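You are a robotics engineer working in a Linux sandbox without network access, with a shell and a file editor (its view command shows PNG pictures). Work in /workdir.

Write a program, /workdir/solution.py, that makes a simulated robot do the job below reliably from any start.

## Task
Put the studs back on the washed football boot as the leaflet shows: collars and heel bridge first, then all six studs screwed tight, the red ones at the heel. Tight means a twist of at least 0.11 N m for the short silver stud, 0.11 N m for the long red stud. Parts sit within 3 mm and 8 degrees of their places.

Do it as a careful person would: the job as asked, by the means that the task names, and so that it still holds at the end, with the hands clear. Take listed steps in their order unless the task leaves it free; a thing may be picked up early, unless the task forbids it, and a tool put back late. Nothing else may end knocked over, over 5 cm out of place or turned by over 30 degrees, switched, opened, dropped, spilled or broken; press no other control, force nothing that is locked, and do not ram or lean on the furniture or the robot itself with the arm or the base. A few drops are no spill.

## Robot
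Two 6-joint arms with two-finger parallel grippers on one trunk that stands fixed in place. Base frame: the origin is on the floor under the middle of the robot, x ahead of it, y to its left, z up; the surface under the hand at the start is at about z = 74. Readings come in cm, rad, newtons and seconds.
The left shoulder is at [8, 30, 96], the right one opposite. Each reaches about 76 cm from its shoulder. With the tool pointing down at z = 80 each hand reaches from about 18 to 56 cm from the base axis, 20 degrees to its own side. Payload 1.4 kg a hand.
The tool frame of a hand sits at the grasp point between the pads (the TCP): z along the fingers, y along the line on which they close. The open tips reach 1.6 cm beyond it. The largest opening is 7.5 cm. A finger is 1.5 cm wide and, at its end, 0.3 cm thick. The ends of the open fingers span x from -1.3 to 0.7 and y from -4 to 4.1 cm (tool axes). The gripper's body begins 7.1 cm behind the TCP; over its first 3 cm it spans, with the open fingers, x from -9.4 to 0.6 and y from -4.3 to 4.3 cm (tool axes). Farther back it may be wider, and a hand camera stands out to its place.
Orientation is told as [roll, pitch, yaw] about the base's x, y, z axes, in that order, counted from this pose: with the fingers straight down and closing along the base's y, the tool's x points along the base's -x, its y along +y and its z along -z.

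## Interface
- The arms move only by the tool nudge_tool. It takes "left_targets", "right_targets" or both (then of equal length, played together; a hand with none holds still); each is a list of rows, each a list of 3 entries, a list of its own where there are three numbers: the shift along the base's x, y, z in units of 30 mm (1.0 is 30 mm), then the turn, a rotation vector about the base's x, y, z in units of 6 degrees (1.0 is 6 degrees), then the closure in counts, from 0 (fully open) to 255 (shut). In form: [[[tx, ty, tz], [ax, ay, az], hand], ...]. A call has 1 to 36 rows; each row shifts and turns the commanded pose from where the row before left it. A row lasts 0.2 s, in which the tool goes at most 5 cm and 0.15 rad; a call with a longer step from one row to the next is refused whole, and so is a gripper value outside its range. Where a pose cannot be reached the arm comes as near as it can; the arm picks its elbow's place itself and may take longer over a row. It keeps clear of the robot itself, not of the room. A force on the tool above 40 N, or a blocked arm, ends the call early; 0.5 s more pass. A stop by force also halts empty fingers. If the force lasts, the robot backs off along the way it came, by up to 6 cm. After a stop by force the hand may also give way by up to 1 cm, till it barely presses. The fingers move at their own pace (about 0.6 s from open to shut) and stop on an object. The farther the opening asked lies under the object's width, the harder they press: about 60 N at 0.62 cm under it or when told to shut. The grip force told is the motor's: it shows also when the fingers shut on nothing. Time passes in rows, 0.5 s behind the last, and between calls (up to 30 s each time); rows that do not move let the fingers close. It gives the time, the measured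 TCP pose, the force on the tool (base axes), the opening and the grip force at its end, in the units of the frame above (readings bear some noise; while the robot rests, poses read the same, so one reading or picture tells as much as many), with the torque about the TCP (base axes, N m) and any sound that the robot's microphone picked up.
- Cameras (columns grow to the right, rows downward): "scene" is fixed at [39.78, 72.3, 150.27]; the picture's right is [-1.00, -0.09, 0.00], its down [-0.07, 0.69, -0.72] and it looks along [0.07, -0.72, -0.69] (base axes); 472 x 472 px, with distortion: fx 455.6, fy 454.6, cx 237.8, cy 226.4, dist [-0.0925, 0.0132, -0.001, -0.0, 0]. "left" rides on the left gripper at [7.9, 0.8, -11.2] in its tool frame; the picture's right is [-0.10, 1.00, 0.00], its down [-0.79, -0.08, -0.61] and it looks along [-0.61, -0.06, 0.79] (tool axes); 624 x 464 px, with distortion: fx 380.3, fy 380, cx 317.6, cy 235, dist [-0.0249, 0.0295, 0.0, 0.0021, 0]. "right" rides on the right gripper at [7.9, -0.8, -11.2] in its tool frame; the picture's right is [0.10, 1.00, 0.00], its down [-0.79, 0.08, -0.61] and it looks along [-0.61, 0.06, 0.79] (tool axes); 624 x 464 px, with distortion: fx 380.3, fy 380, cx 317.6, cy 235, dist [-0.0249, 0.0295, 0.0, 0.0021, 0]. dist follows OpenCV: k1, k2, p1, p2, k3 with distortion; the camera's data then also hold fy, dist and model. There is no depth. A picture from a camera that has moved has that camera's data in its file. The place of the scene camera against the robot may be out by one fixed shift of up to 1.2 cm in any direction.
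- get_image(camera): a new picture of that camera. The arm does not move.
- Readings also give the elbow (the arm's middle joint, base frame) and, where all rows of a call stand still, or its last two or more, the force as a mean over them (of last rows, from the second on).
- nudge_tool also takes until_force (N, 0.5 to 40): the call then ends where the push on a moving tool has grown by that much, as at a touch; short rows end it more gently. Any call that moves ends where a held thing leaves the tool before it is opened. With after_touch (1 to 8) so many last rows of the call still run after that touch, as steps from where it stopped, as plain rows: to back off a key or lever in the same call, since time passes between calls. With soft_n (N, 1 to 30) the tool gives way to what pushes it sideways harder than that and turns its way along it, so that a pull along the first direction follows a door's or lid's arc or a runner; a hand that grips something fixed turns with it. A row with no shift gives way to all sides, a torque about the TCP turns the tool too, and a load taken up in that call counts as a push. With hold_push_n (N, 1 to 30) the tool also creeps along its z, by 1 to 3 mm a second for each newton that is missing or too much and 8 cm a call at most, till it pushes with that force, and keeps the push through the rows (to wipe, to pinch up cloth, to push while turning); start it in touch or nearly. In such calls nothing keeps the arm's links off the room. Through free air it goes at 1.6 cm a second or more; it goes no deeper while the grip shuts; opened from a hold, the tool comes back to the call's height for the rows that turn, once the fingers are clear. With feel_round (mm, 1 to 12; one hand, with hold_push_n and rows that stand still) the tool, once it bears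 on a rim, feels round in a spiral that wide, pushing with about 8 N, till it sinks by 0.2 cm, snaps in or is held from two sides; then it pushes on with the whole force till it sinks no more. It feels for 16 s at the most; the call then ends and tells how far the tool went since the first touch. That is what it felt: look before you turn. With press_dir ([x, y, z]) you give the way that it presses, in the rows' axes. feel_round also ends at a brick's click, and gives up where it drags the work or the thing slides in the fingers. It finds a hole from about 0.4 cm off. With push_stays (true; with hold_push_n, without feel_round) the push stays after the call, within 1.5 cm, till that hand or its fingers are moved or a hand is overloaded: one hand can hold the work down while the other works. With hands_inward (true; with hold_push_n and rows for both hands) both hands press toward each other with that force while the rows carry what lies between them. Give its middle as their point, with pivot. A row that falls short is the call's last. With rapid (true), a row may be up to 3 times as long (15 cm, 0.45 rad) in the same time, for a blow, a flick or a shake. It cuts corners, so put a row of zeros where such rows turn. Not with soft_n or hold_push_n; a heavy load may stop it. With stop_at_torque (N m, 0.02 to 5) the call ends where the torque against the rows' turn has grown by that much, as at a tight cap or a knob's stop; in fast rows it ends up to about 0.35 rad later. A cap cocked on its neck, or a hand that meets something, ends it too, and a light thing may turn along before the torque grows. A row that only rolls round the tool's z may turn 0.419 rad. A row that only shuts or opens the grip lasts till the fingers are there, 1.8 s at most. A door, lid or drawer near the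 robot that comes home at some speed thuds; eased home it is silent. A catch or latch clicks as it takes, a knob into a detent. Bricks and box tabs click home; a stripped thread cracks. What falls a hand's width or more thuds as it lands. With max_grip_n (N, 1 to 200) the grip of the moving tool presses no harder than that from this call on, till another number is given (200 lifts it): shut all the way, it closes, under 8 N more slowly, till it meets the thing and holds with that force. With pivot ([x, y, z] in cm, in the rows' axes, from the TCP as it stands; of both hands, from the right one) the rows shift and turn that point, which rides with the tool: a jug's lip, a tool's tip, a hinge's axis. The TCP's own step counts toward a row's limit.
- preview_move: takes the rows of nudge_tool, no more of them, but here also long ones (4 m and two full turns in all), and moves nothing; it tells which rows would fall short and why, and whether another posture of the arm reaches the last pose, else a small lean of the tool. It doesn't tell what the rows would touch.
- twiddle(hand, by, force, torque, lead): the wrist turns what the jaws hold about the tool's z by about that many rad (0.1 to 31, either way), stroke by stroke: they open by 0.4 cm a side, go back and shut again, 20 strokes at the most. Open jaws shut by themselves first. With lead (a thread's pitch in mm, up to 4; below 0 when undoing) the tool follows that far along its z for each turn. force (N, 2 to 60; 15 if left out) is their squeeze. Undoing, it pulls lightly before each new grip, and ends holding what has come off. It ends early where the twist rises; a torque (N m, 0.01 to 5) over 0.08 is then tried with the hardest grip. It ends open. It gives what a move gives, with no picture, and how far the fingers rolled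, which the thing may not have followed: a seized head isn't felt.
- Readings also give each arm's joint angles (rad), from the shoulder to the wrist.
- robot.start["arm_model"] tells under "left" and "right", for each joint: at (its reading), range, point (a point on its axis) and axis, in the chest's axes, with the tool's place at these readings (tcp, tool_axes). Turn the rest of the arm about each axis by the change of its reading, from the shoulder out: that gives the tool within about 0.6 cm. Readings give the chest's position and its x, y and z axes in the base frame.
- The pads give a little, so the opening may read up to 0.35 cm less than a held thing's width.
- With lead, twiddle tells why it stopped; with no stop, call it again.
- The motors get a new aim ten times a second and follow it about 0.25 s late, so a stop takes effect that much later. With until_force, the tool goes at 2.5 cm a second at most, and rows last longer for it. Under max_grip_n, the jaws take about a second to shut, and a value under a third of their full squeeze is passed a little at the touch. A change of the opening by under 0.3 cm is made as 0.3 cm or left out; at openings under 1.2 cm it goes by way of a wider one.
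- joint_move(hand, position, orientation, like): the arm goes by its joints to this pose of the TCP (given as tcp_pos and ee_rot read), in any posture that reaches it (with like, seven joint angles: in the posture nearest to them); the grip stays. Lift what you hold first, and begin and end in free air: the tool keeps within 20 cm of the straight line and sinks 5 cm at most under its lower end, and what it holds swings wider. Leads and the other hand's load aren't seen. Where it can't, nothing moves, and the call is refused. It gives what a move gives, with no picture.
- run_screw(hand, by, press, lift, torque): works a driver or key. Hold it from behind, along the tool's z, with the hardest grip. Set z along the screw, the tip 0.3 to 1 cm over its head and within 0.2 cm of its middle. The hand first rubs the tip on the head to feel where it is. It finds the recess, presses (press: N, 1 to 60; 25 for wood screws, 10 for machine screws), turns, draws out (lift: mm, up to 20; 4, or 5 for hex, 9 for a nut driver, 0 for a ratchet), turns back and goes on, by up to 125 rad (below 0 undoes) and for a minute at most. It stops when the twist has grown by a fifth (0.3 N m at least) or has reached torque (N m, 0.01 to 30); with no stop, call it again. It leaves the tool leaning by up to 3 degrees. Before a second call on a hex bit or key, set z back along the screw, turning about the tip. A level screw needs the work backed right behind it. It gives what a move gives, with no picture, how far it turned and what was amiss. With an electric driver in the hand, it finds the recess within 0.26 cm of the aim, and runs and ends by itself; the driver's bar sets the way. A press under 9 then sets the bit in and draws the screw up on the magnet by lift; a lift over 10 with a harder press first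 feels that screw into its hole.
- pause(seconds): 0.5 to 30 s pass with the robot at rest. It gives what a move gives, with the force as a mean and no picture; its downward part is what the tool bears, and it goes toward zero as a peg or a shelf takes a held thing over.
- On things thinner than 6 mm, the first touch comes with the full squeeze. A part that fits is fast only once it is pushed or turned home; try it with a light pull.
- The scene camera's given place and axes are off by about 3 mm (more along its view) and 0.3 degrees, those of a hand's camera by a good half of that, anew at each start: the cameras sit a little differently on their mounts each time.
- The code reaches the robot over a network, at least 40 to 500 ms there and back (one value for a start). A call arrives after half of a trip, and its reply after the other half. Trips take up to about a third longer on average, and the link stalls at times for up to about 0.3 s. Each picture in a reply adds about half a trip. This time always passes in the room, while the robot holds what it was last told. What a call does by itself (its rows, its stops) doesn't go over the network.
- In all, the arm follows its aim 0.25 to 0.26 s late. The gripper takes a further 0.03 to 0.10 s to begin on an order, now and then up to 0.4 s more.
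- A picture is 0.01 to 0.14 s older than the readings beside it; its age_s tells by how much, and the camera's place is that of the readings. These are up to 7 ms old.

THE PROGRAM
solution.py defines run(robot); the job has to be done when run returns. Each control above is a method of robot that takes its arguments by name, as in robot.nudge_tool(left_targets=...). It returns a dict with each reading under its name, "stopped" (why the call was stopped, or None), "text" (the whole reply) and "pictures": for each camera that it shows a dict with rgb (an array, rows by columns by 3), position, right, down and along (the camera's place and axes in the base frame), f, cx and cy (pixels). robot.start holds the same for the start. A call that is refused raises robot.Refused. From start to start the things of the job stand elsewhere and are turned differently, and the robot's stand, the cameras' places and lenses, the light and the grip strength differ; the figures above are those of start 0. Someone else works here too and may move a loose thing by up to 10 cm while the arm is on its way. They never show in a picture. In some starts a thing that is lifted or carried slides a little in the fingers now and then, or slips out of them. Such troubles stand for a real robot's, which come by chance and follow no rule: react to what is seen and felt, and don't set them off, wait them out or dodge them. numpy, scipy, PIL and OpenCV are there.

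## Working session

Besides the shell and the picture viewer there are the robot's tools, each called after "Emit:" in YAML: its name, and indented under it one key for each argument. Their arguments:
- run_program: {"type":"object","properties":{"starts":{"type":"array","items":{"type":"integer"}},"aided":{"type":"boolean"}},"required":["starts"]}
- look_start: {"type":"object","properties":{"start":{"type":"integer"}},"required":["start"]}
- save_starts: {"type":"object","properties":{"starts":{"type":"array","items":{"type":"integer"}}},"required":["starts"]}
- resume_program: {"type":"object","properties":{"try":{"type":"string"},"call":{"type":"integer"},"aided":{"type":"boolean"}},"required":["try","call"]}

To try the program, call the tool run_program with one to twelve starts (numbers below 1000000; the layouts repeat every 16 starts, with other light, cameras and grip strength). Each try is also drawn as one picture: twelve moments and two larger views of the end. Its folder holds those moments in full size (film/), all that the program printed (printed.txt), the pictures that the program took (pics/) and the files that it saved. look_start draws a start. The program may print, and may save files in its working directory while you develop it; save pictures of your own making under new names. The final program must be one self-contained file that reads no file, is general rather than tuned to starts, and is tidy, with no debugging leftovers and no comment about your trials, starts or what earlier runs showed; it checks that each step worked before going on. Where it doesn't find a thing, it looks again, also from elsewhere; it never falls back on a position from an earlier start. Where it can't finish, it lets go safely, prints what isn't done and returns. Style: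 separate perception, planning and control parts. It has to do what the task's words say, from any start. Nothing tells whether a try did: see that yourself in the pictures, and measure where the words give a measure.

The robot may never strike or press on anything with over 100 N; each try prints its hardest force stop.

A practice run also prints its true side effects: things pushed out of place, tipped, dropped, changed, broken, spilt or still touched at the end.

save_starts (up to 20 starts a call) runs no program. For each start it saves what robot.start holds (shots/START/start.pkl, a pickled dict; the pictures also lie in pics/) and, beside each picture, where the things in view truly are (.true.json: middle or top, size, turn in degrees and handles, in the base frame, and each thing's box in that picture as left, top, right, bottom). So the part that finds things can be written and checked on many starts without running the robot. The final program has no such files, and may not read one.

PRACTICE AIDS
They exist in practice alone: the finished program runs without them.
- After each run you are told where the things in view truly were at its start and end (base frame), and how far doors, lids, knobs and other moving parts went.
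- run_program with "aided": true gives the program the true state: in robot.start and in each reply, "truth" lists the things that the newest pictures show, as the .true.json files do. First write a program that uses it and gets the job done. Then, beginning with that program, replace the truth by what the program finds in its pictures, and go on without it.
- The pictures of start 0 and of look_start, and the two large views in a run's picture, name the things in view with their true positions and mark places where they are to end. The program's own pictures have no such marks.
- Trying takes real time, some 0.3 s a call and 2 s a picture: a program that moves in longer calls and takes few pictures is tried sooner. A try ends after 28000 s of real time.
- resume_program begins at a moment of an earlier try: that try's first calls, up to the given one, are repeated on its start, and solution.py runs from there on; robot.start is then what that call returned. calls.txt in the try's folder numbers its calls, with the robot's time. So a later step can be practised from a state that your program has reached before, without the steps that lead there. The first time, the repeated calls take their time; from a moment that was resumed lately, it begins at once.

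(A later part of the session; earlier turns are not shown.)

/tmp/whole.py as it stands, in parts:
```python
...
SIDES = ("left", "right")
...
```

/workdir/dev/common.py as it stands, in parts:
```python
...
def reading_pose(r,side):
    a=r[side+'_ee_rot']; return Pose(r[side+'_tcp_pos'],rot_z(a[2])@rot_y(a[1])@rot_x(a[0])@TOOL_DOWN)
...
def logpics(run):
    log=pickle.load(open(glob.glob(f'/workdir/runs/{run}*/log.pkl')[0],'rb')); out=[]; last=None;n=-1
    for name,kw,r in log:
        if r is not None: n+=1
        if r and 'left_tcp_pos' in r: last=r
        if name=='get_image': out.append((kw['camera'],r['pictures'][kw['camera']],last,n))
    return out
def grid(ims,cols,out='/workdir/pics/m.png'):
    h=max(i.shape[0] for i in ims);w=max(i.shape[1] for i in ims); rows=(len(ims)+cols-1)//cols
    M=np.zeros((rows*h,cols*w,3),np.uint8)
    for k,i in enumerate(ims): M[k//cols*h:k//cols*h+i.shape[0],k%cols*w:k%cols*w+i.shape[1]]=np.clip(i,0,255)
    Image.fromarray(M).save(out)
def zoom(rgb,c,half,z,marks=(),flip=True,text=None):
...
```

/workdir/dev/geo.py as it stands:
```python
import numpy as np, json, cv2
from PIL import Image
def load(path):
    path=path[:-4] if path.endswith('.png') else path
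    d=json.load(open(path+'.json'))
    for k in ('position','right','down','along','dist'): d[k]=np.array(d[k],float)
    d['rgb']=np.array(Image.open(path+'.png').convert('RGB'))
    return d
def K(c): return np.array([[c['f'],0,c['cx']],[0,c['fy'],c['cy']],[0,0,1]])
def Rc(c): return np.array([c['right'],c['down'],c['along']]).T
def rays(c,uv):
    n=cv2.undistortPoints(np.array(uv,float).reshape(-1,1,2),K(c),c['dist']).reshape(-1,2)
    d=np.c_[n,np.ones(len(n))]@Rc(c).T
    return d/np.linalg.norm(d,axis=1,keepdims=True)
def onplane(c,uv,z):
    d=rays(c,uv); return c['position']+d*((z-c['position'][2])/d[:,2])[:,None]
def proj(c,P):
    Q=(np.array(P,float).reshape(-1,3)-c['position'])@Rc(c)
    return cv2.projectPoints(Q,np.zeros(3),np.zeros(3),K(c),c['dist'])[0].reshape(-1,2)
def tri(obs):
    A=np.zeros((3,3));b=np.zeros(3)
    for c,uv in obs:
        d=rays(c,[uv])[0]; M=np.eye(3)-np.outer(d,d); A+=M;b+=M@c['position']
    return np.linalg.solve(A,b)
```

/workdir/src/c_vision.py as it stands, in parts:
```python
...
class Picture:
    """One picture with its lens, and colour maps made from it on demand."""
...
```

```bash
cd /workdir; cat src/b_models.py src/c_vision.py; cat dev/common.py
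```

```text
# =============================================================================
# Shapes of the things and of the hand
# =============================================================================

TABLE_Z = 74.0
SEAT_HEIGHT = 15.9              # the pads on the sole, above the table
COLLAR_HEIGHT = 1.0
BLOCK_HEIGHT = 2.0
SHANK_LENGTH = 1.1
HEX_HEIGHT = 0.8
SOCKETS = np.array([[2.0, 0, 0], [-2.0, 0, 0], [3.1, -12.8, 0], [-3.1, -12.8, 0],
                    [2.2, -18.8, 0], [-2.2, -18.8, 0]])
HEEL, FOREFOOT = (0, 1), (2, 3, 4, 5)
BLOCK_HOLES = np.array([[x, y, BLOCK_HEIGHT] for x in (-4.5, 0, 4.5) for y in (2.3, -2.3)])
TIP = np.array([0.6, 0.0, 1.56])   # the fingers' lowest corner when tilted, in tool axes


def lathe(*profile, sides=32, at=(0, 0)):
    """Points of a body of revolution, from (radius, height) pairs."""
    angles = np.arange(sides) * 2 * np.pi / sides
    return np.vstack([np.c_[at[0] + r * np.cos(angles), at[1] + r * np.sin(angles), np.full(sides, z)]
                      for r, z in profile])


def box(xs, ys, zs):
    return np.array(list(itertools.product(xs, ys, zs)), float)


class Shape:
    """A union of convex pieces; hue names the colour by which its outline is told."""

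    def __init__(self, hue, *pieces):
        self.hue, self.pieces = hue, pieces
        self.faces = [np.unique(ConvexHull(piece).equations.round(4), axis=0) for piece in pieces]
        points = np.vstack(pieces)
        self.middle = (points.min(0) + points.max(0)) / 2
        self.radius = np.linalg.norm(points - self.middle, axis=1).max()

    def blocks(self, eye, points, grow, skip=None):
        """Which of the points are hidden from the eye (both in the shape's own frame)."""
        hidden = np.zeros(len(points), bool)
        for k, faces in enumerate(self.faces):
            start = faces[:, :3] @ eye + faces[:, 3] - grow
            slope = (points - eye) @ faces[:, :3].T
            t = -start / np.where(np.abs(slope) < 1e-9, 1e-9, slope)
            enter = np.where(slope < 0, t, 0).max(axis=1)
            leave = np.where(slope >= 0, t, 1).min(axis=1)
            hidden |= (enter < leave) if skip is None else (enter < leave) & (skip != k)
        return hidden

    def distance(self, points):
        """A lower bound on each point's distance from the shape."""
        return np.min([(points @ f[:, :3].T + f[:, 3]).max(axis=1) for f in self.faces], axis=0)


def finger_pieces(sign, width):
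    tip = np.vstack([box((-0.37, 0.6), (0, 0.22), (1.56,)), box((-1.4, 0.6), (0, 0.55), (0.5,))])
    blade = np.vstack([box((-1.4, 0.6), (0, 0.55), (0.5,)), box((-4.2, 0.6), (0, 1.7), (-2.5,)),
                       box((-8.5, 0.6), (0, 2.6), (-5.6, -6.8))])
    return [(piece + [0, width / 2, 0]) * [1, sign, 1] for piece in (tip, blade)]


def gripper_shape(width):
    body = box((-9.4, 0.6), (-5.0, 5.0), (-5.5, -10.0))
    return Shape("dark", body, *finger_pieces(1, width), *finger_pieces(-1, width))


COLLAR_PROFILE = ((1.0, 0), (1.05, 0.06), (1.05, 0.83), (0.87, COLLAR_HEIGHT))
HEX = lathe((0.808, 0), (0.808, HEX_HEIGHT), sides=6)
BOSS = Shape("yellow", lathe((0.46, 0), (0.46, 0.4), (0.36, 0.5)))
COLLAR = Shape("yellow", lathe(*COLLAR_PROFILE))
BRIDGE = Shape("white", lathe(*COLLAR_PROFILE, at=(2, 0)), lathe(*COLLAR_PROFILE, at=(-2, 0)),
               box((-2, 2), (-0.6, 0.6), (0, 0.85)))
RED_HEAD = Shape("red", HEX, lathe((0.68, HEX_HEIGHT), (0.45, 1.6), (0.25, 1.7)))
BLOCK = Shape("wood", np.vstack([lathe((0.4, 0), (0.4, BLOCK_HEIGHT), sides=12, at=(x, y))
                                 for x in (-6.1, 6.1) for y in (-3.8, 3.8)]))

# =============================================================================
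# Perception: pictures
# =============================================================================

class Picture:
    """One picture with its lens, and colour maps made from it on demand."""

    def __init__(self, data):
        self.focal = np.array([data["f"], data.get("fy", data["f"])], float)
        self.centre = np.array([data["cx"], data["cy"]], float)
        self.dist = np.array(data.get("dist", np.zeros(5)), float)
        u, _, v = np.linalg.svd(np.array([data["right"], data["down"], data["along"]], float).T)
        self.told = Pose(data["position"], u @ v)
        rgb = np.asarray(data["rgb"], np.float32)[..., :3]
        self.size = np.array(rgb.shape[1::-1])
        grey = rgb.mean(axis=2)
        mid = (grey > 45) & (grey < 215)
        cast = np.median(rgb[mid] / grey[mid, None], axis=0) if mid.any() else np.ones(3, np.float32)
        self.rgb = cv2.GaussianBlur(rgb / cast, (0, 0), 0.6)
        self.grey = self.rgb.mean(axis=2)
        self.maps = {}

    def project(self, camera, points):
        """Pixels of world points; those behind or far beside the camera land far outside."""
        q = camera.local(np.atleast_2d(points))
        xy = q[:, :2] / np.maximum(q[:, 2:], 1e-3)
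        xy[q[:, 2] < 0.5] = 9.0
        x, y = np.clip(xy, -1.5, 1.5).T
        k1, k2, p1, p2, k3 = self.dist
        rr = np.minimum(x * x + y * y, 2.0)
        gain = 1 + rr * (k1 + rr * (k2 + rr * k3))
        bent = xy * gain[:, None] + np.c_[2 * p1 * x * y + p2 * (rr + 2 * x * x),
                                          p1 * (rr + 2 * y * y) + 2 * p2 * x * y]
        return bent * self.focal + self.centre

    def pixel_rate(self, camera, points):
        """Change of each point's pixel with its world position (n x 2 x 3)."""
        here = self.project(camera, points)
        return np.stack([(self.project(camera, points + step) - here) / 1e-3
                         for step in 1e-3 * np.eye(3)], axis=2)

    def rays(self, camera, pixels):
        lens = np.array([[self.focal[0], 0, self.centre[0]], [0, self.focal[1], self.centre[1]], [0, 0, 1]])
        xy = cv2.undistortPoints(np.array(pixels, float).reshape(-1, 1, 2), lens, self.dist).reshape(-1, 2)
        rays = np.c_[xy, np.ones(len(xy))] @ camera.R.T
        return rays / np.linalg.norm(rays, axis=1, keepdims=True)

    def on_level(self, camera, pixels, z):
        rays = self.rays(camera, pixels)
        return camera.p + rays * ((z - camera.p[2]) / np.minimum(rays[:, 2:], -1e-3))

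    def contains(self, pixels, border=4):
        return np.all((pixels >= border) & (pixels < self.size - border), axis=1)

    def colour(self, hue):
        """(membership from 0 to 1, a linear strength for placing edges) of a hue."""
        if hue not in self.maps:
            r, g, b = np.moveaxis(self.rgb, 2, 0)
            if hue == "yellow":
                strength, share = g - b, ((g - b) / (g + 20) - 0.2) / 0.22
            elif hue == "red":
                strength, share = r - 1.3 * g, ((r - g) / (r + 20) - 0.3) / 0.2
            elif hue == "wood":
                strength, share = r - b, ((r - b) / (r + 20) - 0.12) / 0.18
            elif hue == "white":
                strength, share = self.grey, np.log(self.grey + 20) / 0.3
            else:
                strength, share = -self.grey, -np.log(self.grey + 20) / 0.3
            self.maps[hue] = (share if hue in ("white", "dark") else np.clip(share, 0, 1), strength)
        return self.maps[hue]


def sample(image, pixels):
    flat = np.asarray(pixels, float).reshape(-1, 2)
    values = ndimage.map_coordinates(image, flat.T[::-1], order=1, mode="nearest")
    return values.reshape(np.shape(pixels)[:-1])


class Outline:
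    """Points along the visible silhouette of a shape, with their pixels and outward normals."""

    def __init__(self, picture, camera, shape, pose, covers=(), count=36):
        points, normals, owners = [np.zeros((0, 3))], [np.zeros((0, 2))], [np.zeros(0)]
        for k, piece in enumerate(shape.pieces):
            if camera.local(pose.apply(piece))[:, 2].min() < 1.5:
                continue
            pixels = picture.project(camera, pose.apply(piece))
            ring = cv2.convexHull(pixels.astype(np.float32), returnPoints=False).ravel()
            after = np.roll(ring, -1)
            edges = pixels[after] - pixels[ring]
            lengths = np.linalg.norm(edges, axis=1) + 1e-9
            ends = np.cumsum(lengths)
            n = int(np.clip(ends[-1] / 2.5, 12, count))
            along = (np.arange(n) + 0.5) / n * ends[-1]
            i = np.searchsorted(ends, along)
            part = 1 - (ends[i] - along) / lengths[i]
            points.append(piece[ring[i]] + part[:, None] * (piece[after[i]] - piece[ring[i]]))
            normals.append(edges[i, ::-1] * [1, -1] / lengths[i, None])
            owners.append(np.full(n, k))
        self.points, self.normals, owners = np.vstack(points), np.vstack(normals), np.concatenate(owners)
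        eye = pose.local(camera.p)
        self.keep(~shape.blocks(eye, eye + 1.5 * (self.points - eye), 0.04, skip=owners))
        self.whole = max(len(self.points), 1)
        world = pose.apply(self.points)
        seen = picture.contains(picture.project(camera, world), 6)
        for cover, place in covers:
            seen &= ~cover.blocks(place.local(camera.p), place.local(world), 0.05)
        self.keep(seen)
        self.pixels = picture.project(camera, pose.apply(self.points))

    def keep(self, chosen):
        self.points, self.normals = self.points[chosen], self.normals[chosen]
        if hasattr(self, "pixels"):
            self.pixels = self.pixels[chosen]

    def best_shift(self, picture, hue, reach):
        """The shift in the picture at which the outline fits best, and a score up to 1."""
        reach = int(reach)
        pad = reach + 4
        share = np.pad(picture.colour(hue)[0], pad, mode="edge")
        total = np.zeros((2 * reach + 1,) * 2, np.float32)
        for pixel, normal in zip(self.pixels, self.normals):
            (u, v), (a, b) = (np.rint(pixel + side * normal).astype(int) + pad - reach for side in (-1.5, 2.5))
            total += np.clip(share[v:v + len(total), u:u + len(total)]
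                             - share[b:b + len(total), a:a + len(total)], -0.5, 1)
        total = cv2.GaussianBlur(total, (0, 0), 1.0) / len(self.pixels)
        v, u = np.unravel_index(total.argmax(), total.shape)
        return np.array([u, v], float) - reach, float(total[v, u])

    def edges(self, picture, hue, reach):
        """How far out along each normal the true edge lies, and which edges are clear."""
        steps = np.arange(-reach - 3, reach + 3.01, 0.5)
        aside = self.normals[:, ::-1] * [1, -1]
        lines = self.pixels[:, None] + steps[:, None] * self.normals[:, None]
        share, strength = (np.mean([sample(image, lines + k * aside[:, None]) for k in (-1, 0, 1)], axis=0)
                           for image in picture.colour(hue))
        drop = np.minimum(ndimage.correlate1d(share, [0.25] * 4 + [0] + [-0.25] * 4, axis=1), 1.0)
        rough = np.argmax(np.where(np.abs(steps) <= reach, drop - 0.03 * np.abs(steps), -9), axis=1)
        near = np.abs(steps - steps[rough, None] + 0.25) <= 2.3
        fall = np.maximum(-np.gradient(strength, axis=1), 0) * near
        fall = np.maximum(fall - 0.5 * fall.max(axis=1, keepdims=True), 0) + 1e-9 * near
        return fall @ steps / fall.sum(axis=1), drop[np.arange(len(rough)), rough] > 0.35
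import sys,pickle,glob,time,json,os
from PIL import Image
import numpy as np
np.set_printoptions(precision=2,suppress=True,linewidth=170)
SRC='\n'.join(open(f).read() for f in sorted(glob.glob('/workdir/src/[a-y]_*.py')))
open('/tmp/whole.py','w').write(SRC)
exec(compile(SRC,'/tmp/whole.py','exec'))
def reading_pose(r,side):
    a=r[side+'_ee_rot']; return Pose(r[side+'_tcp_pos'],rot_z(a[2])@rot_y(a[1])@rot_x(a[0])@TOOL_DOWN)
def start(st): return pickle.load(open(f'/workdir/shots/{st}/start.pkl','rb'))
def logpics(run):
    log=pickle.load(open(glob.glob(f'/workdir/runs/{run}*/log.pkl')[0],'rb')); out=[]; last=None;n=-1
    for name,kw,r in log:
        if r is not None: n+=1
        if r and 'left_tcp_pos' in r: last=r
        if name=='get_image': out.append((kw['camera'],r['pictures'][kw['camera']],last,n))
    return out
def grid(ims,cols,out='/workdir/pics/m.png'):
    h=max(i.shape[0] for i in ims);w=max(i.shape[1] for i in ims); rows=(len(ims)+cols-1)//cols
    M=np.zeros((rows*h,cols*w,3),np.uint8)
    for k,i in enumerate(ims): M[k//cols*h:k//cols*h+i.shape[0],k%cols*w:k%cols*w+i.shape[1]]=np.clip(i,0,255)
    Image.fromarray(M).save(out)
def zoom(rgb,c,half,z,marks=(),flip=True,text=None):
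    u0=np.round(c).astype(int)-half
    im=cv2.getRectSubPix(np.ascontiguousarray(rgb),(2*half,2*half),tuple(map(float,u0+half-.5)))
    im=cv2.resize(im,None,fx=z,fy=z,interpolation=cv2.INTER_CUBIC)
    for U,col in marks:
        for u in np.reshape(U,(-1,2)):
            if np.abs(u).max()<5000: cv2.circle(im,tuple(np.round((u-u0+.5)*z-.5).astype(int)),1,col,-1)
    im=np.ascontiguousarray(im[::-1,::-1] if flip else im)
    if text: cv2.putText(im,text,(2,12),cv2.FONT_HERSHEY_SIMPLEX,.45,(0,255,255),1)
    return im
```

```bash
cd /workdir; cat dev/lib1.py; cat dev/tips2.py; cat solution.py
```

```text
import numpy as np, pickle, time, os
from scipy.spatial.transform import Rotation as Rot
np.set_printoptions(precision=2,suppress=True,linewidth=170)
R0=np.diag([-1.,1.,-1.])
def rot_of(rpy): return Rot.from_euler('xyz',rpy).as_matrix()@R0
def rv(v): return Rot.from_rotvec(v).as_matrix()
def logr(R): return Rot.from_matrix(R).as_rotvec()
def Rx(a): c,s=np.cos(a),np.sin(a); return np.array([[1,0,0],[0,c,-s],[0,s,c]])
def Ry(a): c,s=np.cos(a),np.sin(a); return np.array([[c,0,s],[0,1,0],[-s,0,c]])
def Rz(a): c,s=np.cos(a),np.sin(a); return np.array([[c,-s,0],[s,c,0],[0,0,1]])
def tool_rot(yaw,tilt,roll=0.): return Rz(yaw)@Ry(-tilt)@Rz(roll)@R0
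D=np.radians
UPPER,FORE,LINK=26.4,np.array([24.5,0,6.0]),7.4
WT=np.array([4.4,0,16.635])
RT=np.array([[0,0,1.],[0,1,0],[-1,0,0]])
LO=np.array([-2.58,-1.536,0.30,-1.536,-1.536,-2.06]); HI=np.array([2.58,2.059,3.05,1.536,1.536,2.06])
def base_of(side): return np.array([6.,30. if side=='left' else -30.,96.])
def fk(side,q,full=False):
    R=Rz(q[0]); s=base_of(side)+R@[2,0,0]
    R=R@Ry(q[1]); e=s+R@[0,0,UPPER]
    R=R@Ry(q[2]-np.pi/2); w=e+R@FORE
    R=R@Ry(q[3]); W=w+R@[LINK,0,0]
    R=R@Rz(q[4])@Rx(q[5])@RT
    if full: return W+R@WT,R,(s,e,w,W)
    return W+R@WT,R
def ik(side,p,R):
    W=np.asarray(p,float)-R@WT-base_of(side)
    a=np.arctan2(W[1],W[0])
    M=Rz(-a)@R@RT.T
    pitch=np.arctan2(-M[2,0],M[0,0]); q5=np.arcsin(np.clip(M[1,0],-1,1)); q6=np.arctan2(-M[1,2],M[1,1])
    r=np.hypot(W[0],W[1])-2-LINK*np.cos(pitch); h=W[2]+LINK*np.sin(pitch)
    L=np.linalg.norm(FORE); d=np.hypot(r,h)
    c=(d*d-UPPER**2-L*L)/(2*UPPER*L)
    if abs(c)>1: return None
    bend=np.arccos(c)
    q2=np.pi/2-np.arctan2(h,r)-np.arctan2(L*np.sin(bend),UPPER+L*np.cos(bend))
    q3=bend+np.arctan2(FORE[2],FORE[0])
    q=np.array([a,q2,q3,pitch-(q2+q3-np.pi/2),q5,q6])
    return q if (q>=LO).all() and (q<=HI).all() else None
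def azim(side,p): b=base_of(side); return np.arctan2(p[1]-b[1],p[0]-b[0])
class Log:
    def __init__(s,robot):
        s.robot=robot; s.start=robot.start; s.log=[('start',{},robot.start)]; s.Refused=robot.Refused; s.last=robot.start; s.n=0
    def __getattr__(s,name):
        f=getattr(s.robot,name)
        def call(**kw):
            r=f(**kw); s.log.append((name,kw,r)); s.n+=1
            if 'left_tcp_pos' in r: s.last=r
            return r
        return call
    def note(s,name,**kw): s.log.append((name,kw,None))
    def save(s): pickle.dump(s.log,open('log.pkl','wb'))
class Arm:
    def __init__(s,robot,side):
        s.robot=robot; s.side=side; s.p,s.R=s.meas(); s.g=0
    def meas(s):
        r=s.robot.last
        return np.array(r[s.side+'_tcp_pos']), rot_of(r[s.side+'_ee_rot'])
    def q(s): return ik(s.side,*s.meas())
    def qc(s): return ik(s.side,s.p,s.R)
    def rows(s,poses):
        rows=[];p,R=s.p,s.R
        for pp,RR,g in poses:
            rows.append([list((pp-p)/3),list(np.degrees(logr(RR@R.T))/6),int(g)]); p,R=pp,RR
        return rows
    def play(s,poses,quiet=False,**kw):
        for i in range(0,len(poses),36):
            ch=poses[i:i+36]
            r=s.robot.nudge_tool(**{s.side+'_targets':s.rows(ch)},**kw)
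            s.p,s.R,s.g=ch[-1]
            s.robot.note('cmd',side=s.side,p=s.p,R=s.R)
            mp,mR=s.meas()
            if not quiet or r['stopped']: print(s.robot.n,s.side,'cmd',s.p,'err',(mp-s.p),np.degrees(logr(mR@s.R.T)),'F',r[s.side+'_force'],'T',r[s.side+'_torque'],'w',r[s.side+'_gripper_width'],r[s.side+'_grip_force'],'stop',r['stopped'],'t',r['time_s'])
            if r['stopped']:
                s.p,s.R=mp,mR; break
        return r
    def jpath(s,q0,q1,g,step=3.0,astep=0.12):
        n=1
        while True:
            ps=[fk(s.side,q0+(q1-q0)*k/n) for k in range(n+1)]
            if all(np.linalg.norm(a[0]-b[0])<=step and np.linalg.norm(logr(a[1]@b[1].T))<=astep for a,b in zip(ps,ps[1:])): break
            n+=1
        return [(p,R,g) for p,R in ps[1:]]
    def goq(s,q,g=None,still=0,**kw):
        if g is not None: s.g=g
        P=s.jpath(s.qc(),q,s.g); return s.play(P+[P[-1]]*still,**kw)
    def goj(s,p,R=None,**kw):
        q=ik(s.side,p,s.R if R is None else R)
        if q is None: print('UNREACH',p); return
        return s.goq(q,**kw)
    def gol(s,p,R=None,g=None,step=2.0,still=0,**kw):
        if g is not None: s.g=g
        R=s.R if R is None else R; p=np.array(p,float)
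        w=logr(R@s.R.T); n=max(1,int(np.ceil(max(np.linalg.norm(p-s.p)/step,np.linalg.norm(w)/0.12))))
        P=[(s.p+(p-s.p)*k/n,rv(w*k/n)@s.R,s.g) for k in range(1,n+1)]
        if any(ik(s.side,a,b) is None for a,b,_ in P): print('UNREACH',p); return
        return s.play(P+[P[-1]]*still,**kw)
    def pic(s): return s.robot.get_image(camera=s.side)['pictures'][s.side]
from common import *
from scipy.optimize import least_squares
data=[]
for st in sorted(map(int,os.listdir('../shots'))):
    s=start(st)
    for side in SIDES:
        pic=Picture(s['pictures'][side]); data.append((pic,reading_pose(s,side).inverse()@pic.told,s['pictures'][side]['rgb'],side))
def shape(par,sg):
    x0,x1,t,z,x2,t2,t3=par
    P=np.array([[x0,0,z],[x1,0,z],[x1,t,z],[x0,t,z],[x2,0,.5],[x1,0,.5],[x1,t2,.5],[x2,t3,.5]])
    return Shape('dark',(P+[0,3.75,0])*[1,sg,1])
par=np.array([-.37,.6,.22,1.56,-1.4,.55,.55])
def fit(pic,cam,par):
    off=np.zeros(3); sc=[]; shifts={}
    for it in range(5):
        H=[];r=[];O=[]
        for sg in (-1,1):
            o=Outline(pic,cam,shape(par,sg),Pose(off),count=70); o.keep((o.points[:,2]>0.75)&(o.points[:,0]>-.5+0*o.points[:,2]))
            rate=pic.pixel_rate(cam,o.points+off)
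            if it==0:
                sh,s=o.best_shift(pic,'dark',18); sc.append(s); d=o.normals@sh; ok=np.ones(len(d),bool)
            else: d,ok=o.edges(pic,'dark',3)
            H.append(np.einsum('ni,nij->nj',o.normals,rate)[ok]); r.append(d[ok]); O.append((o,d,ok))
        H=np.vstack(H);r=np.concatenate(r); w=1/(1+(r/1.0)**2) if it>1 else np.ones(len(r))
        off=off+np.linalg.solve((H.T*w)@H+np.eye(3)*10,(H.T*w)@r-10*off)
    return off,sc,r,O
for rep in range(2):
    R=[fit(p,c,par) for p,c,_,_ in data]
    good=[min(r[1])>.5 for r in R]; offs=np.array([r[0] for r in R])
    print(par,sum(good),'mean',offs[good].mean(0),'std',offs[good].std(0),'res',np.median([np.std(r[2]) for r in R]))
    for sd in SIDES: print(sd,offs[np.array(good)&np.array([d[3]==sd for d in data])].mean(0))
    def res(v):
        out=[]
        for (p,c,_,_),r,g in zip(data,R,good):
            if not g: continue
            for sg,(o,d,ok) in zip((-1,1),r[3]):
                U=p.project(c,shape(np.r_[par[0],v[0],v[1],par[3],par[4],v[2],v[3]],sg).pieces[0]+r[0]); h=cv2.convexHull(U.astype(np.float32))
                out+=[cv2.pointPolygonTest(h,tuple(map(float,u)),True) for u in (o.pixels+d[:,None]*o.normals)[ok]]
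        return np.array(out)
    v=least_squares(res,par[[1,2,5,6]],loss='soft_l1',diff_step=1e-2,max_nfev=8).x; par[[1,2,5,6]]=v
print(par)
ims=[]
for (p,c,rgb,_),r in list(zip(data,R))[:20]:
    for o,d,ok in r[3]: ims.append(zoom(rgb,o.pixels.mean(0),20,5,[(o.pixels,(255,0,0)),((o.pixels+d[:,None]*o.normals)[ok],(0,255,0))],text='%.2f'%min(r[1])))
grid(ims,8)
import numpy as np, pickle, time, os
from scipy.spatial.transform import Rotation as Rot
np.set_printoptions(precision=2,suppress=True,linewidth=170)
R0=np.diag([-1.,1.,-1.])
def rot_of(rpy): return Rot.from_euler('xyz',rpy).as_matrix()@R0
def rv(v): return Rot.from_rotvec(v).as_matrix()
def logr(R): return Rot.from_matrix(R).as_rotvec()
def Rx(a): c,s=np.cos(a),np.sin(a); return np.array([[1,0,0],[0,c,-s],[0,s,c]])
def Ry(a): c,s=np.cos(a),np.sin(a); return np.array([[c,0,s],[0,1,0],[-s,0,c]])
def Rz(a): c,s=np.cos(a),np.sin(a); return np.array([[c,-s,0],[s,c,0],[0,0,1]])
def tool_rot(yaw,tilt,roll=0.): return Rz(yaw)@Ry(-tilt)@Rz(roll)@R0
D=np.radians
UPPER,FORE,LINK=26.4,np.array([24.5,0,6.0]),7.4
WT=np.array([4.4,0,16.635])
RT=np.array([[0,0,1.],[0,1,0],[-1,0,0]])
LO=np.array([-2.58,-1.536,0.30,-1.536,-1.536,-2.06]); HI=np.array([2.58,2.059,3.05,1.536,1.536,2.06])
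def base_of(side): return np.array([6.,30. if side=='left' else -30.,96.])
def fk(side,q,full=False):
    R=Rz(q[0]); s=base_of(side)+R@[2,0,0]
    R=R@Ry(q[1]); e=s+R@[0,0,UPPER]
    R=R@Ry(q[2]-np.pi/2); w=e+R@FORE
    R=R@Ry(q[3]); W=w+R@[LINK,0,0]
    R=R@Rz(q[4])@Rx(q[5])@RT
    if full: return W+R@WT,R,(s,e,w,W)
    return W+R@WT,R
def ik(side,p,R):
    W=np.asarray(p,float)-R@WT-base_of(side)
    a=np.arctan2(W[1],W[0])
    M=Rz(-a)@R@RT.T
    pitch=np.arctan2(-M[2,0],M[0,0]); q5=np.arcsin(np.clip(M[1,0],-1,1)); q6=np.arctan2(-M[1,2],M[1,1])
    r=np.hypot(W[0],W[1])-2-LINK*np.cos(pitch); h=W[2]+LINK*np.sin(pitch)
    L=np.linalg.norm(FORE); d=np.hypot(r,h)
    c=(d*d-UPPER**2-L*L)/(2*UPPER*L)
    if abs(c)>1: return None
    bend=np.arccos(c)
    q2=np.pi/2-np.arctan2(h,r)-np.arctan2(L*np.sin(bend),UPPER+L*np.cos(bend))
    q3=bend+np.arctan2(FORE[2],FORE[0])
    q=np.array([a,q2,q3,pitch-(q2+q3-np.pi/2),q5,q6])
    return q if (q>=LO).all() and (q<=HI).all() else None
def azim(side,p): b=base_of(side); return np.arctan2(p[1]-b[1],p[0]-b[0])
class Log:
    def __init__(s,robot):
        s.robot=robot; s.start=robot.start; s.log=[('start',{},robot.start)]; s.Refused=robot.Refused; s.last=robot.start; s.n=0
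    def __getattr__(s,name):
        f=getattr(s.robot,name)
        def call(**kw):
            r=f(**kw); s.log.append((name,kw,r)); s.n+=1
            if 'left_tcp_pos' in r: s.last=r
            return r
        return call
    def note(s,name,**kw): s.log.append((name,kw,None))
    def save(s): pickle.dump(s.log,open('log.pkl','wb'))
class Arm:
    def __init__(s,robot,side):
        s.robot=robot; s.side=side; s.p,s.R=s.meas(); s.g=0
    def meas(s):
        r=s.robot.last
        return np.array(r[s.side+'_tcp_pos']), rot_of(r[s.side+'_ee_rot'])
    def q(s): return ik(s.side,*s.meas())
    def qc(s): return ik(s.side,s.p,s.R)
    def rows(s,poses):
        rows=[];p,R=s.p,s.R
        for pp,RR,g in poses:
            rows.append([list((pp-p)/3),list(np.degrees(logr(RR@R.T))/6),int(g)]); p,R=pp,RR
        return rows
    def play(s,poses,quiet=False,**kw):
        for i in range(0,len(poses),36):
            ch=poses[i:i+36]
            r=s.robot.nudge_tool(**{s.side+'_targets':s.rows(ch)},**kw)
            s.p,s.R,s.g=ch[-1]
            s.robot.note('cmd',side=s.side,p=s.p,R=s.R)
            mp,mR=s.meas()
            if not quiet or r['stopped']: print(s.robot.n,s.side,'cmd',s.p,'err',(mp-s.p),np.degrees(logr(mR@s.R.T)),'F',r[s.side+'_force'],'T',r[s.side+'_torque'],'w',r[s.side+'_gripper_width'],r[s.side+'_grip_force'],'stop',r['stopped'],'t',r['time_s'])
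            if r['stopped']:
                s.p,s.R=mp,mR; break
        return r
    def jpath(s,q0,q1,g,step=3.0,astep=0.12):
        n=1
        while True:
            ps=[fk(s.side,q0+(q1-q0)*k/n) for k in range(n+1)]
            if all(np.linalg.norm(a[0]-b[0])<=step and np.linalg.norm(logr(a[1]@b[1].T))<=astep for a,b in zip(ps,ps[1:])): break
            n+=1
        return [(p,R,g) for p,R in ps[1:]]
    def goq(s,q,g=None,still=0,**kw):
        if g is not None: s.g=g
        P=s.jpath(s.qc(),q,s.g); return s.play(P+[P[-1]]*still,**kw)
    def goj(s,p,R=None,**kw):
        q=ik(s.side,p,s.R if R is None else R)
        if q is None: print('UNREACH',p); return
        return s.goq(q,**kw)
    def gol(s,p,R=None,g=None,step=2.0,still=0,**kw):
        if g is not None: s.g=g
        R=s.R if R is None else R; p=np.array(p,float)
        w=logr(R@s.R.T); n=max(1,int(np.ceil(max(np.linalg.norm(p-s.p)/step,np.linalg.norm(w)/0.12))))
        P=[(s.p+(p-s.p)*k/n,rv(w*k/n)@s.R,s.g) for k in range(1,n+1)]
        if any(ik(s.side,a,b) is None for a,b,_ in P): print('UNREACH',p); return
        return s.play(P+[P[-1]]*still,**kw)
    def pic(s): return s.robot.get_image(camera=s.side)['pictures'][s.side]
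def run(robot):
    robot=Log(robot)
    try: main(robot)
    finally: robot.save()
def main(robot):
    L=Arm(robot,'left'); R=Arm(robot,'right')
    for A,sg in ((R,-1),(L,1)):
        A.gol(A.p+[0,0,9],tool_rot(0,D(20)))
    R.goj([36,-10,95],tool_rot(D(20),D(20)))
    R.goj([34,-2,82],tool_rot(0,D(0)),g=255)
    L.goj([34,16,95],tool_rot(D(-70),D(30)))
    L.goj([34,8,88],tool_rot(D(-90),D(35))); L.pic()
    L.goj([28,8,95],tool_rot(D(-90),D(40))); L.pic()
    L.goj([34,5,85],tool_rot(D(-90),D(45))); L.pic()
    R.goj([34,-2,82],tool_rot(0,D(0)),g=0,still=3); L.pic()
    R.goj([34,-2,82],tool_rot(0,D(40)),g=255,still=3); L.pic()
    L.goj([24,8,90],tool_rot(D(-90),D(40))); L.pic()
    L.goj([34,16,95],tool_rot(D(-70),D(30)))
    R.goj([34,-10,80],tool_rot(D(30),D(40)))
    for f in (3,5,8,12):
        R.goj([34,-10,78],tool_rot(D(30),D(40)))
        r=R.gol([34,-10,73.5],step=0.25,until_force=f)
        print(r['text'].split('\n')[0:2], r['right_tcp_pos'])
        r=robot.pause(seconds=1); print('   ',r['right_tcp_pos'],r['right_force'])
    R.goj([34,-10,78],tool_rot(D(30),D(40)))
    for z in np.arange(76,73.9,-0.2):
        R.gol([34,-10,z],still=2)
    R.goj([34,-10,77],tool_rot(D(30),D(40)))
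    r=R.play([(R.p,R.R,255)]*15,hold_push_n=4,press_dir=[0,0,-1]); print(r['text'])
    r=robot.pause(seconds=1); print('   ',r['right_tcp_pos'],r['right_force'])
    r=robot.nudge_tool(right_targets=[[[0,0,1],[0,0,0],255]]); print(r['right_tcp_pos'])
```

View /workdir/start0/pics/000_scene.png

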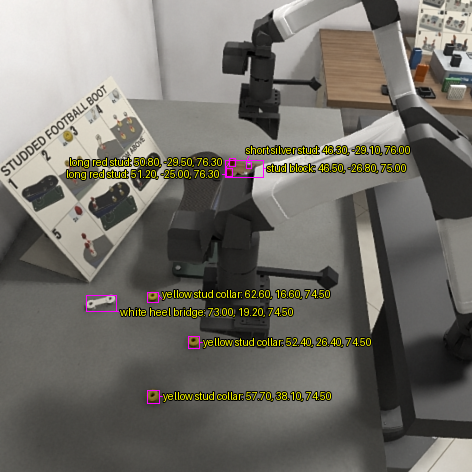

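```bash
cd /workdir/dev; cat > t1.py <<'E'
from common import *
P=logpics('005')
print(len(P))
for i,(c,p,r,n) in enumerate(P):
    if c in SIDES:
        t=reading_pose(r,c); print(i,n,c,t.p,np.degrees(r[c+'_ee_rot']),r[c+'_gripper_width'])
log=pickle.load(open('/workdir/runs/005_start2/log.pkl','rb'))
for t in log[0][2]['truth']: print(t)
ims=[cv2.resize(P[i][1]['rgb'][::-1,::-1],None,fx=.5,fy=.5) for i in range(0,len(P),2)]
grid(ims,5)
E
python t1.py; cat sock0.py; cat ba2.py
```

```text
36
0 6 right [ 45.33  -6.55 101.09] [  0.11 -15.18  30.65] 2.48
1 8 right [48.09 -4.97 98.76] [  0.06 -24.81  30.83] 2.48
2 10 right [50.49 -3.56 96.85] [ -0.11 -39.76  30.71] 2.48
3 12 right [50.46 -3.38 97.2 ] [ -0.23 -40.22  60.91] 2.48
4 14 right [50.55 -3.57 97.  ] [ -0.11 -40.22   1.2 ] 2.48
5 16 right [50.47 -3.41 94.26] [  0.17 -44.63  30.48] 2.48
6 18 right [50.42 -3.4  94.68] [ -0.52 -45.26  66.12] 2.48
7 20 right [50.55 -3.48 94.53] [  0.11 -45.21  -4.13] 2.48
8 22 right [50.38 -3.4  94.65] [ -0.23 -30.6   30.71] 2.48
9 24 right [50.54 -3.3  95.93] [  0.17 -55.    30.88] 2.48
10 26 right [46.02 -6.04 96.14] [ -0.23 -20.17  50.71] 2.48
11 28 right [46.17 -6.14 96.04] [  0.   -20.17  10.71] 2.48
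12 30 right [41.81 -8.48 97.11] [ 0.   -5.39 30.6 ] 2.48
13 33 left [42.06 30.1  99.95] [  0.11 -29.62   0.11] 7.51
14 35 left [47.94  3.82 99.15] [  0.11 -25.38 -32.31] 2.48
15 37 left [50.58  2.11 96.85] [  0.23 -39.71 -32.31] 2.48
16 39 left [50.54  2.09 97.23] [ -0.23 -39.99  -2.18] 2.48
17 41 left [50.5   1.99 97.03] [  0.11 -40.11 -62.28] 2.48
18 43 left [50.53  2.12 94.17] [  0.11 -44.4  -32.31] 2.48
19 45 left [50.56  2.2  94.7 ] [  0.   -45.09   2.92] 2.48
20 47 left [50.42  1.9  94.53] [  0.63 -45.03 -67.49] 2.48
21 49 left [50.52  2.02 94.75] [ -0.11 -30.31 -32.31] 2.48
22 51 left [50.62  1.96 95.86] [  0.11 -54.83 -32.09] 2.48
23 53 left [46.22  4.74 96.16] [ -0.11 -19.88 -12.09] 2.48
24 55 left [46.27  4.64 96.15] [  0.06 -20.11 -52.2 ] 2.48
25 57 left [42.01  7.41 97.1 ] [ -0.11  -5.44 -32.09] 2.48
26 60 left [50.43 11.6  94.85] [  0.17 -39.88  -0.57] 2.48
27 62 left [50.51 11.71 95.22] [  0.4  -25.5  -30.37] 2.48
28 65 left [53.68 29.23 85.05] [  0.17 -20.23  -0.17] 4.59
29 67 left [53.97 29.22 78.82] [  0.11 -20.4   -0.06] 4.59
30 69 left [53.77 29.11 78.84] [  0.11 -39.99   0.  ] 4.59
31 71 left [68.98 28.64 82.43] [  0.4  -50.42  -0.4 ] 4.59
32 74 right [ 41.25 -27.86  88.09] [ 0.11 -0.23  0.11] 4.59
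33 76 right [ 41.4  -27.79  81.15] [ 0.11 -0.23  0.  ] 4.59
34 78 right [ 45.38 -26.18  80.91] [  0.23 -39.59  -0.17] 4.59
35 80 right [ 49.58 -24.6   81.11] [  0.   -45.38 -19.82] 4.59
{'name': 'yellow stud collar', 'centre': [38.8, 19.6, 74.5], 'size': [2.1, 2.1, 1.0], 'yaw': -72.0, 'tilt': 0, 'foot_top_z': [74.0, 75.0]}
{'name': 'yellow stud collar', 'centre': [53.8, 29.1, 74.5], 'size': [2.1, 2.1, 1.0], 'yaw': 114.0, 'tilt': 0, 'foot_top_z': [74.0, 75.0]}
{'name': 'yellow stud collar', 'centre': [43.4, 12.7, 74.5], 'size': [2.1, 2.1, 1.0], 'yaw': 93.0, 'tilt': 0, 'foot_top_z': [74.0, 75.0]}
{'name': 'yellow stud collar', 'centre': [43.8, 31.0, 74.5], 'size': [2.1, 2.1, 1.0], 'yaw': 57.0, 'tilt': 0, 'foot_top_z': [74.0, 75.0]}
{'name': 'white heel bridge', 'centre': [75.6, 27.8, 74.5], 'size': [2.1, 6.1, 1.0], 'yaw': 127.0, 'tilt': 0, 'foot_top_z': [74.0, 75.0]}
{'name': 'short silver stud', 'centre': [39.5, -23.7, 76.0], 'size': [1.6, 1.4, 2.3], 'yaw': -68.0, 'tilt': 0, 'foot_top_z': [74.9, 77.2]}
{'name': 'short silver stud', 'centre': [41.3, -27.9, 76.0], 'size': [1.6, 1.4, 2.3], 'yaw': -51.0, 'tilt': 0, 'foot_top_z': [74.9, 77.2]}
{'name': 'short silver stud', 'centre': [43.7, -22.0, 76.0], 'size': [1.6, 1.4, 2.3], 'yaw': -34.0, 'tilt': 0, 'foot_top_z': [74.9, 77.2]}
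{'name': 'short silver stud', 'centre': [45.4, -26.2, 76.0], 'size': [1.6, 1.4, 2.3], 'yaw': -17.0, 'tilt': 0, 'foot_top_z': [74.9, 77.2]}
{'name': 'long red stud', 'centre': [47.9, -20.3, 76.3], 'size': [1.6, 1.4, 2.8], 'yaw': 0.0, 'tilt': 0, 'foot_top_z': [74.9, 77.7]}
{'name': 'long red stud', 'centre': [49.6, -24.6, 76.3], 'size': [1.6, 1.4, 2.8], 'yaw': 17.0, 'tilt': 0, 'foot_top_z': [74.9, 77.7]}
{'name': 'stud block', 'centre': [44.6, -24.1, 75.0], 'size': [8.4, 13.0, 2.0], 'yaw': -68.0, 'tilt': 0, 'foot_top_z': [74.0, 76.0]}
{'name': 'leaflet', 'centre': [72.0, -2.7, 87.3], 'size': [42.0, 19.3, 26.5], 'yaw': -86.0, 'tilt': 0, 'foot_top_z': [74.0, 100.5]}
from geo import *
from scipy import ndimage as ni
import itertools
def cands(c):
    im=c['rgb'].astype(float)
    med=np.median(im.reshape(-1,3),axis=0); im=im/med*med.mean()
    y=(im[...,0]+im[...,1])/2-im[...,2]
    s=c['f']/500
    g=ni.gaussian_filter(y,2.0*s)-ni.gaussian_filter(y,6*s)
    v=ni.median_filter(im.mean(2),int(21*s)|1)
    pk=(g==ni.maximum_filter(g,7))&(g>4)&(v<0.75*med.mean())
    vv,uu=np.nonzero(pk); out=[]
    for u,v_ in zip(uu,vv):
        r=int(round(4*s))+1
        if min(u,v_)<r or max(u,v_)>471-r: continue
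        w=np.clip(y[v_-r:v_+r+1,u-r:u+r+1]-10,0,25)
        if w.sum()==0: continue
        cy,cx=ni.center_of_mass(w); out.append((u-r+cx,v_-r+cy))
    return np.array(out)
T=np.array([[-9.5,2],[-9.5,-2],[3.0,3],[3.0,-3],[9,2.3],[9,-2.3]])
def fit(P,T=T):
    best=(0,None,None)
    for i,j in itertools.permutations(range(len(P)),2):
        for a,b in [(0,5),(1,4),(2,5),(3,4),(0,3),(1,2)]:
            d=P[j]-P[i]; e=T[b]-T[a]
            if abs(np.linalg.norm(d)-np.linalg.norm(e))>1.5: continue
            th=np.arctan2(d[1],d[0])-np.arctan2(e[1],e[0]); R=np.array([[np.cos(th),-np.sin(th)],[np.sin(th),np.cos(th)]])
            Q=(T-(T[a]+T[b])/2)@R.T+(P[i]+P[j])/2
            D=np.linalg.norm(Q[:,None]-P[None],axis=2)
            sc=np.sum(np.clip(1.2-D.min(1),0,None))
            if sc>best[0]: best=(sc,np.where(D.min(1)<1.2,D.argmin(1),-1),Q)
    return best
if __name__=='__main__':
  for lay in range(16):
    obs=[]
    for st in range(lay,100,16):
        try: c=load(f'../shots/{st}/pics/000_scene')
        except: continue
        uv=cands(c)
        if len(uv)<4: continue
        P=onplane(c,uv,88.5)[:,:2]; sc,idx,Q=fit(P)
        if idx is None: continue
        print(lay,st,len(uv),round(sc,1),(idx>=0).sum(),Q.round(1).tolist())
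        if (idx>=0).all(): obs.append((c,uv[idx]))
    if len(obs)>1 and max(np.linalg.norm(a[0]['position']-b[0]['position']) for a in obs for b in obs)>40:
        X=np.array([tri([(c,u[k]) for c,u in obs]) for k in range(6)]); print('   TRI',X.round(2).tolist())
        d=lambda a,b: round(np.linalg.norm(X[a,:2]-X[b,:2]),2)
        m=(X[0::2]+X[1::2])[:,:2]/2
        print('   ',d(0,1),d(2,3),d(4,5),np.linalg.norm(m[1]-m[0]).round(2),np.linalg.norm(m[2]-m[1]).round(2))
from ba1 import *
T=np.array([[2,0,0],[-2,0,0],[3.1,-12.8,0],[-3.1,-12.8,0],[2.2,-18.8,0],[-2.2,-18.8,0]])
def match(c,S,tol=22):
    B=blobs(c); U=proj(c,S); dep=(S-c['position'])@c['along']; best=None
    for k in range(6):
        for b in B:
            off=b[:2]-U[k]
            if np.linalg.norm(off)>70: continue
            Dm=np.linalg.norm((U+off)[:,None]-B[None,:,:2],axis=2)+1000*(np.abs(np.log(B[None,:,2]/(0.62*(380/dep[:,None])**2)))>0.55)
            sc=np.clip(tol-Dm.min(1),0,None).sum()
            if best is None or sc>best[0]: best=(sc,[(j,B[Dm[j].argmin()]) for j in range(6) if Dm[j].min()<tol])
    return best[1] if best else []
def jac(side,q):
    p,R=fk(side,q); Jm=[]
    for j in range(6):
        d=q.copy(); d[j]+=1e-5; pp,RR=fk(side,d); Jm.append(np.r_[pp-p,logr(RR@R.T)]/1e-5)
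    return np.array(Jm).T
def design(c,kind):
    q=c['q'];Jm=jac(c['side'],q); R=c['Rt']; cols=[];sig=[]
    if 'j' in kind: cols+=list(Jm.T); sig+=[.02,.02,.02,.05,.05,.05]
    if 't' in kind:
        for k in range(3): cols.append(np.r_[R[:,k],0,0,0]); sig.append(.5)
        for k in range(3): cols.append(np.r_[0,0,0,R[:,k]]); sig.append(.05)
    if 'g' in kind:
        p,_,(s,e,w,W)=fk(c['side'],q,True); com=W+R[:,2]*7
        for j,(a,b) in enumerate([(s,0),(e,0),(w,0),(W,0)]):
            ax=Jm[3:,j+1]; tau=ax@np.cross(com-a,[0,0,-1])/30
            cols.append(Jm[:,j+1]*tau); sig.append(.03)
    if 'b' in kind:
        for k in range(3):
            a=np.eye(3)[k]; cols.append(np.r_[np.cross(a,c['p']-base_of(c['side'])),a]); sig.append(.01)
            cols.append(np.r_[a,0,0,0]); sig.append(.3)
    return np.array(cols).T*np.array(sig)
if __name__=='__main__':
    C=pics('005_start2')[:28]
    S=T+[49.9,11.2,90.1]
    data=[(c,o) for c in C for o in [match(c,S)] if len(o)>=2]
    print([len(o) for c,o in data])
    for kind in ('j','t','jt','jtg','jtb','jtgb'):
        A=[design(c,kind) for c,o in data]; n=A[0].shape[1]
        def res(x,pix=False):
            X=T@Rz(x[3]).T+x[:3]; r=[]
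            for (c,o),a in zip(data,A):
                k=4+(n if c['side']=='left' else 0); U=proj(campose(c,a@x[k:k+n]),X)
                r.append(np.array([(U[j]-b[:2]) for j,b in o]).ravel())
            if pix: return r
            return np.concatenate(r+[x[4:]])
        s=least_squares(res,np.r_[49.9,11.2,90.1,0,np.zeros(2*n)],loss='soft_l1',x_scale='jac',max_nfev=40)
        r=res(s.x,True)
        print(kind,s.x[:4],'median px',np.median(np.abs(np.concatenate(r))).round(2),'\n   ',np.array([np.median(np.abs(v)) for v in r]).round(1)); print('   R',s.x[4:4+n],'\n   L',s.x[4+n:])
```

View /workdir/pics/m.png

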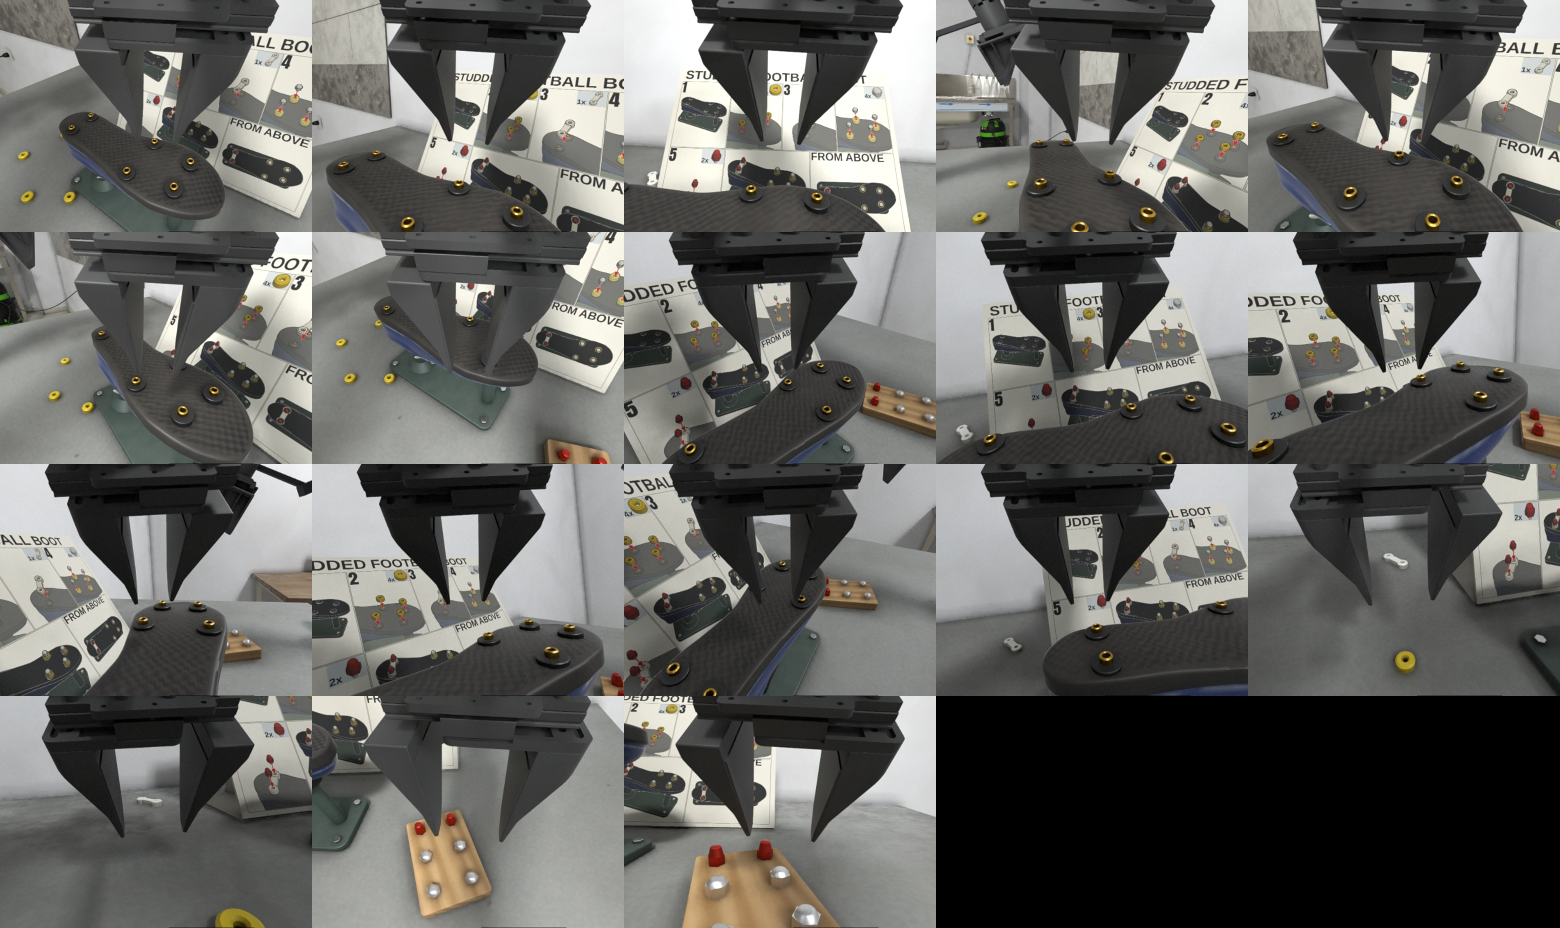

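```bash
cd /workdir/dev; cat > t2.py <<'E'
from common import *
P=logpics('005')
ims=[]
def at(i,X,half,z):
    c,p,r,n=P[i]; pic=Picture(p); return p['rgb']
for i,c,h in [(30,(624-370,464-440),45),(29,(312,100),45),(28,(624-314,464-392),45),(31,(320,200),45),(34,(624-190,464-310),45),(34,(624-185,464-250),45),(33,(312,150),45),(2,(624-410,464-425),45),(26,(624-340,464-385),45),(16,(312,150),45),(12,(300,160),45),(35,(312,100),45)]:
    ims.append(zoom(P[i][1]['rgb'],np.array(c),h,4))
grid([P[i][1]['rgb'][::-1,::-1] for i in (29,31,33,35)],2)
E
python t2.py
cat > t3.py <<'E'
from common import *
for st in range(16):
    T={}
    for k in range(st,100,16):
        for f in glob.glob(f'../shots/{k}/pics/*.true.json'):
            d=json.load(open(f)); d=d if isinstance(d,list) else d.get('things',d)
            for t in d: T[(t['name'],round(t['centre'][0]),round(t['centre'][1]))]=t
    print(st,' | '.join('%s %.0f,%.0f%s'%(t['name'].split()[-1][:4],*t['centre'][:2],(' y%d'%t['yaw'] if t['name'][-1] in 'ekt' or t['tilt'] else '')) for k,t in sorted(T.items()) if 'stud' != t['name'].split()[-1] or t['tilt']))
E
python t3.py
```

```text
0 bloc 46,-27 y-95 | brid 73,19 y116 | coll 44,16 | coll 52,26 | coll 58,38 | coll 63,17
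1 stud 50,-6 y152 | bloc 45,-15 y-79 | brid 77,38 y-70 | coll 35,35 | coll 39,49 | coll 54,28 | coll 54,35
2 leaf 72,-3 y-86 | bloc 45,-24 y-68 | brid 76,28 y127 | coll 39,20 | coll 43,13 | coll 44,31 | coll 54,29
3 bloc 52,-47 y-106 | brid 51,-5 y-99 | coll 34,-16 | coll 46,-10 | coll 59,2 | coll 62,-13
4 leaf 78,-7 y-86 | bloc 41,-19 y-71 | brid 65,31 y5 | coll 47,28 | coll 47,41 | coll 52,32
5 stud 52,-32 y78 | bloc 43,-24 y-92 | brid 62,15 y30 | coll 28,4 | coll 34,23 | coll 44,23 | coll 62,8
6 cup 61,-64 | leaf 57,59 y-42 | bloc 61,16 y-69 | brid 30,46 y-156 | coll 20,41 | coll 33,63 | coll 42,50
7 leaf 74,-11 y-100 | bloc 48,-38 y-59 | brid 62,16 y-170 | coll 35,14 | coll 38,19 | coll 44,18 | coll 52,9
8 leaf 78,-10 y-95 | bloc 50,-28 y-76 | brid 74,21 y-144 | coll 42,14 | coll 46,44 | coll 50,27 | coll 59,25
9 bloc 45,-16 y-79 | brid 67,39 y174 | coll 50,44 | coll 52,31 | coll 56,29 | coll 62,25
10 bloc 51,-22 y-113 | brid 65,26 y172 | coll 44,9 | coll 54,18 | coll 58,26 | coll 62,16
11 leaf 75,-6 y-96 | bloc 48,-25 y-89 | brid 68,28 y-101 | coll 34,22 | coll 42,18 | coll 53,35 | coll 56,14
12 bloc 48,-35 y-69 | brid 56,17 y-1 | coll 37,16 | coll 40,5 | coll 53,26 | coll 58,24
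13 leaf 80,-13 y-107 | bloc 46,-25 y-66 | brid 59,34 y153 | coll 44,28 | coll 45,22 | coll 51,23 | coll 59,17
14 leaf 80,10 y-93 | stud 48,-20 y-84 | bloc 45,-7 y-128 | brid 68,37 y-142 | coll 42,40 | coll 43,50 | coll 62,27
15 leaf 72,12 y-91 | bloc 54,-22 y-85 | brid 57,38 y168 | coll 34,26 | coll 42,33 | coll 48,30 | coll 54,26
```

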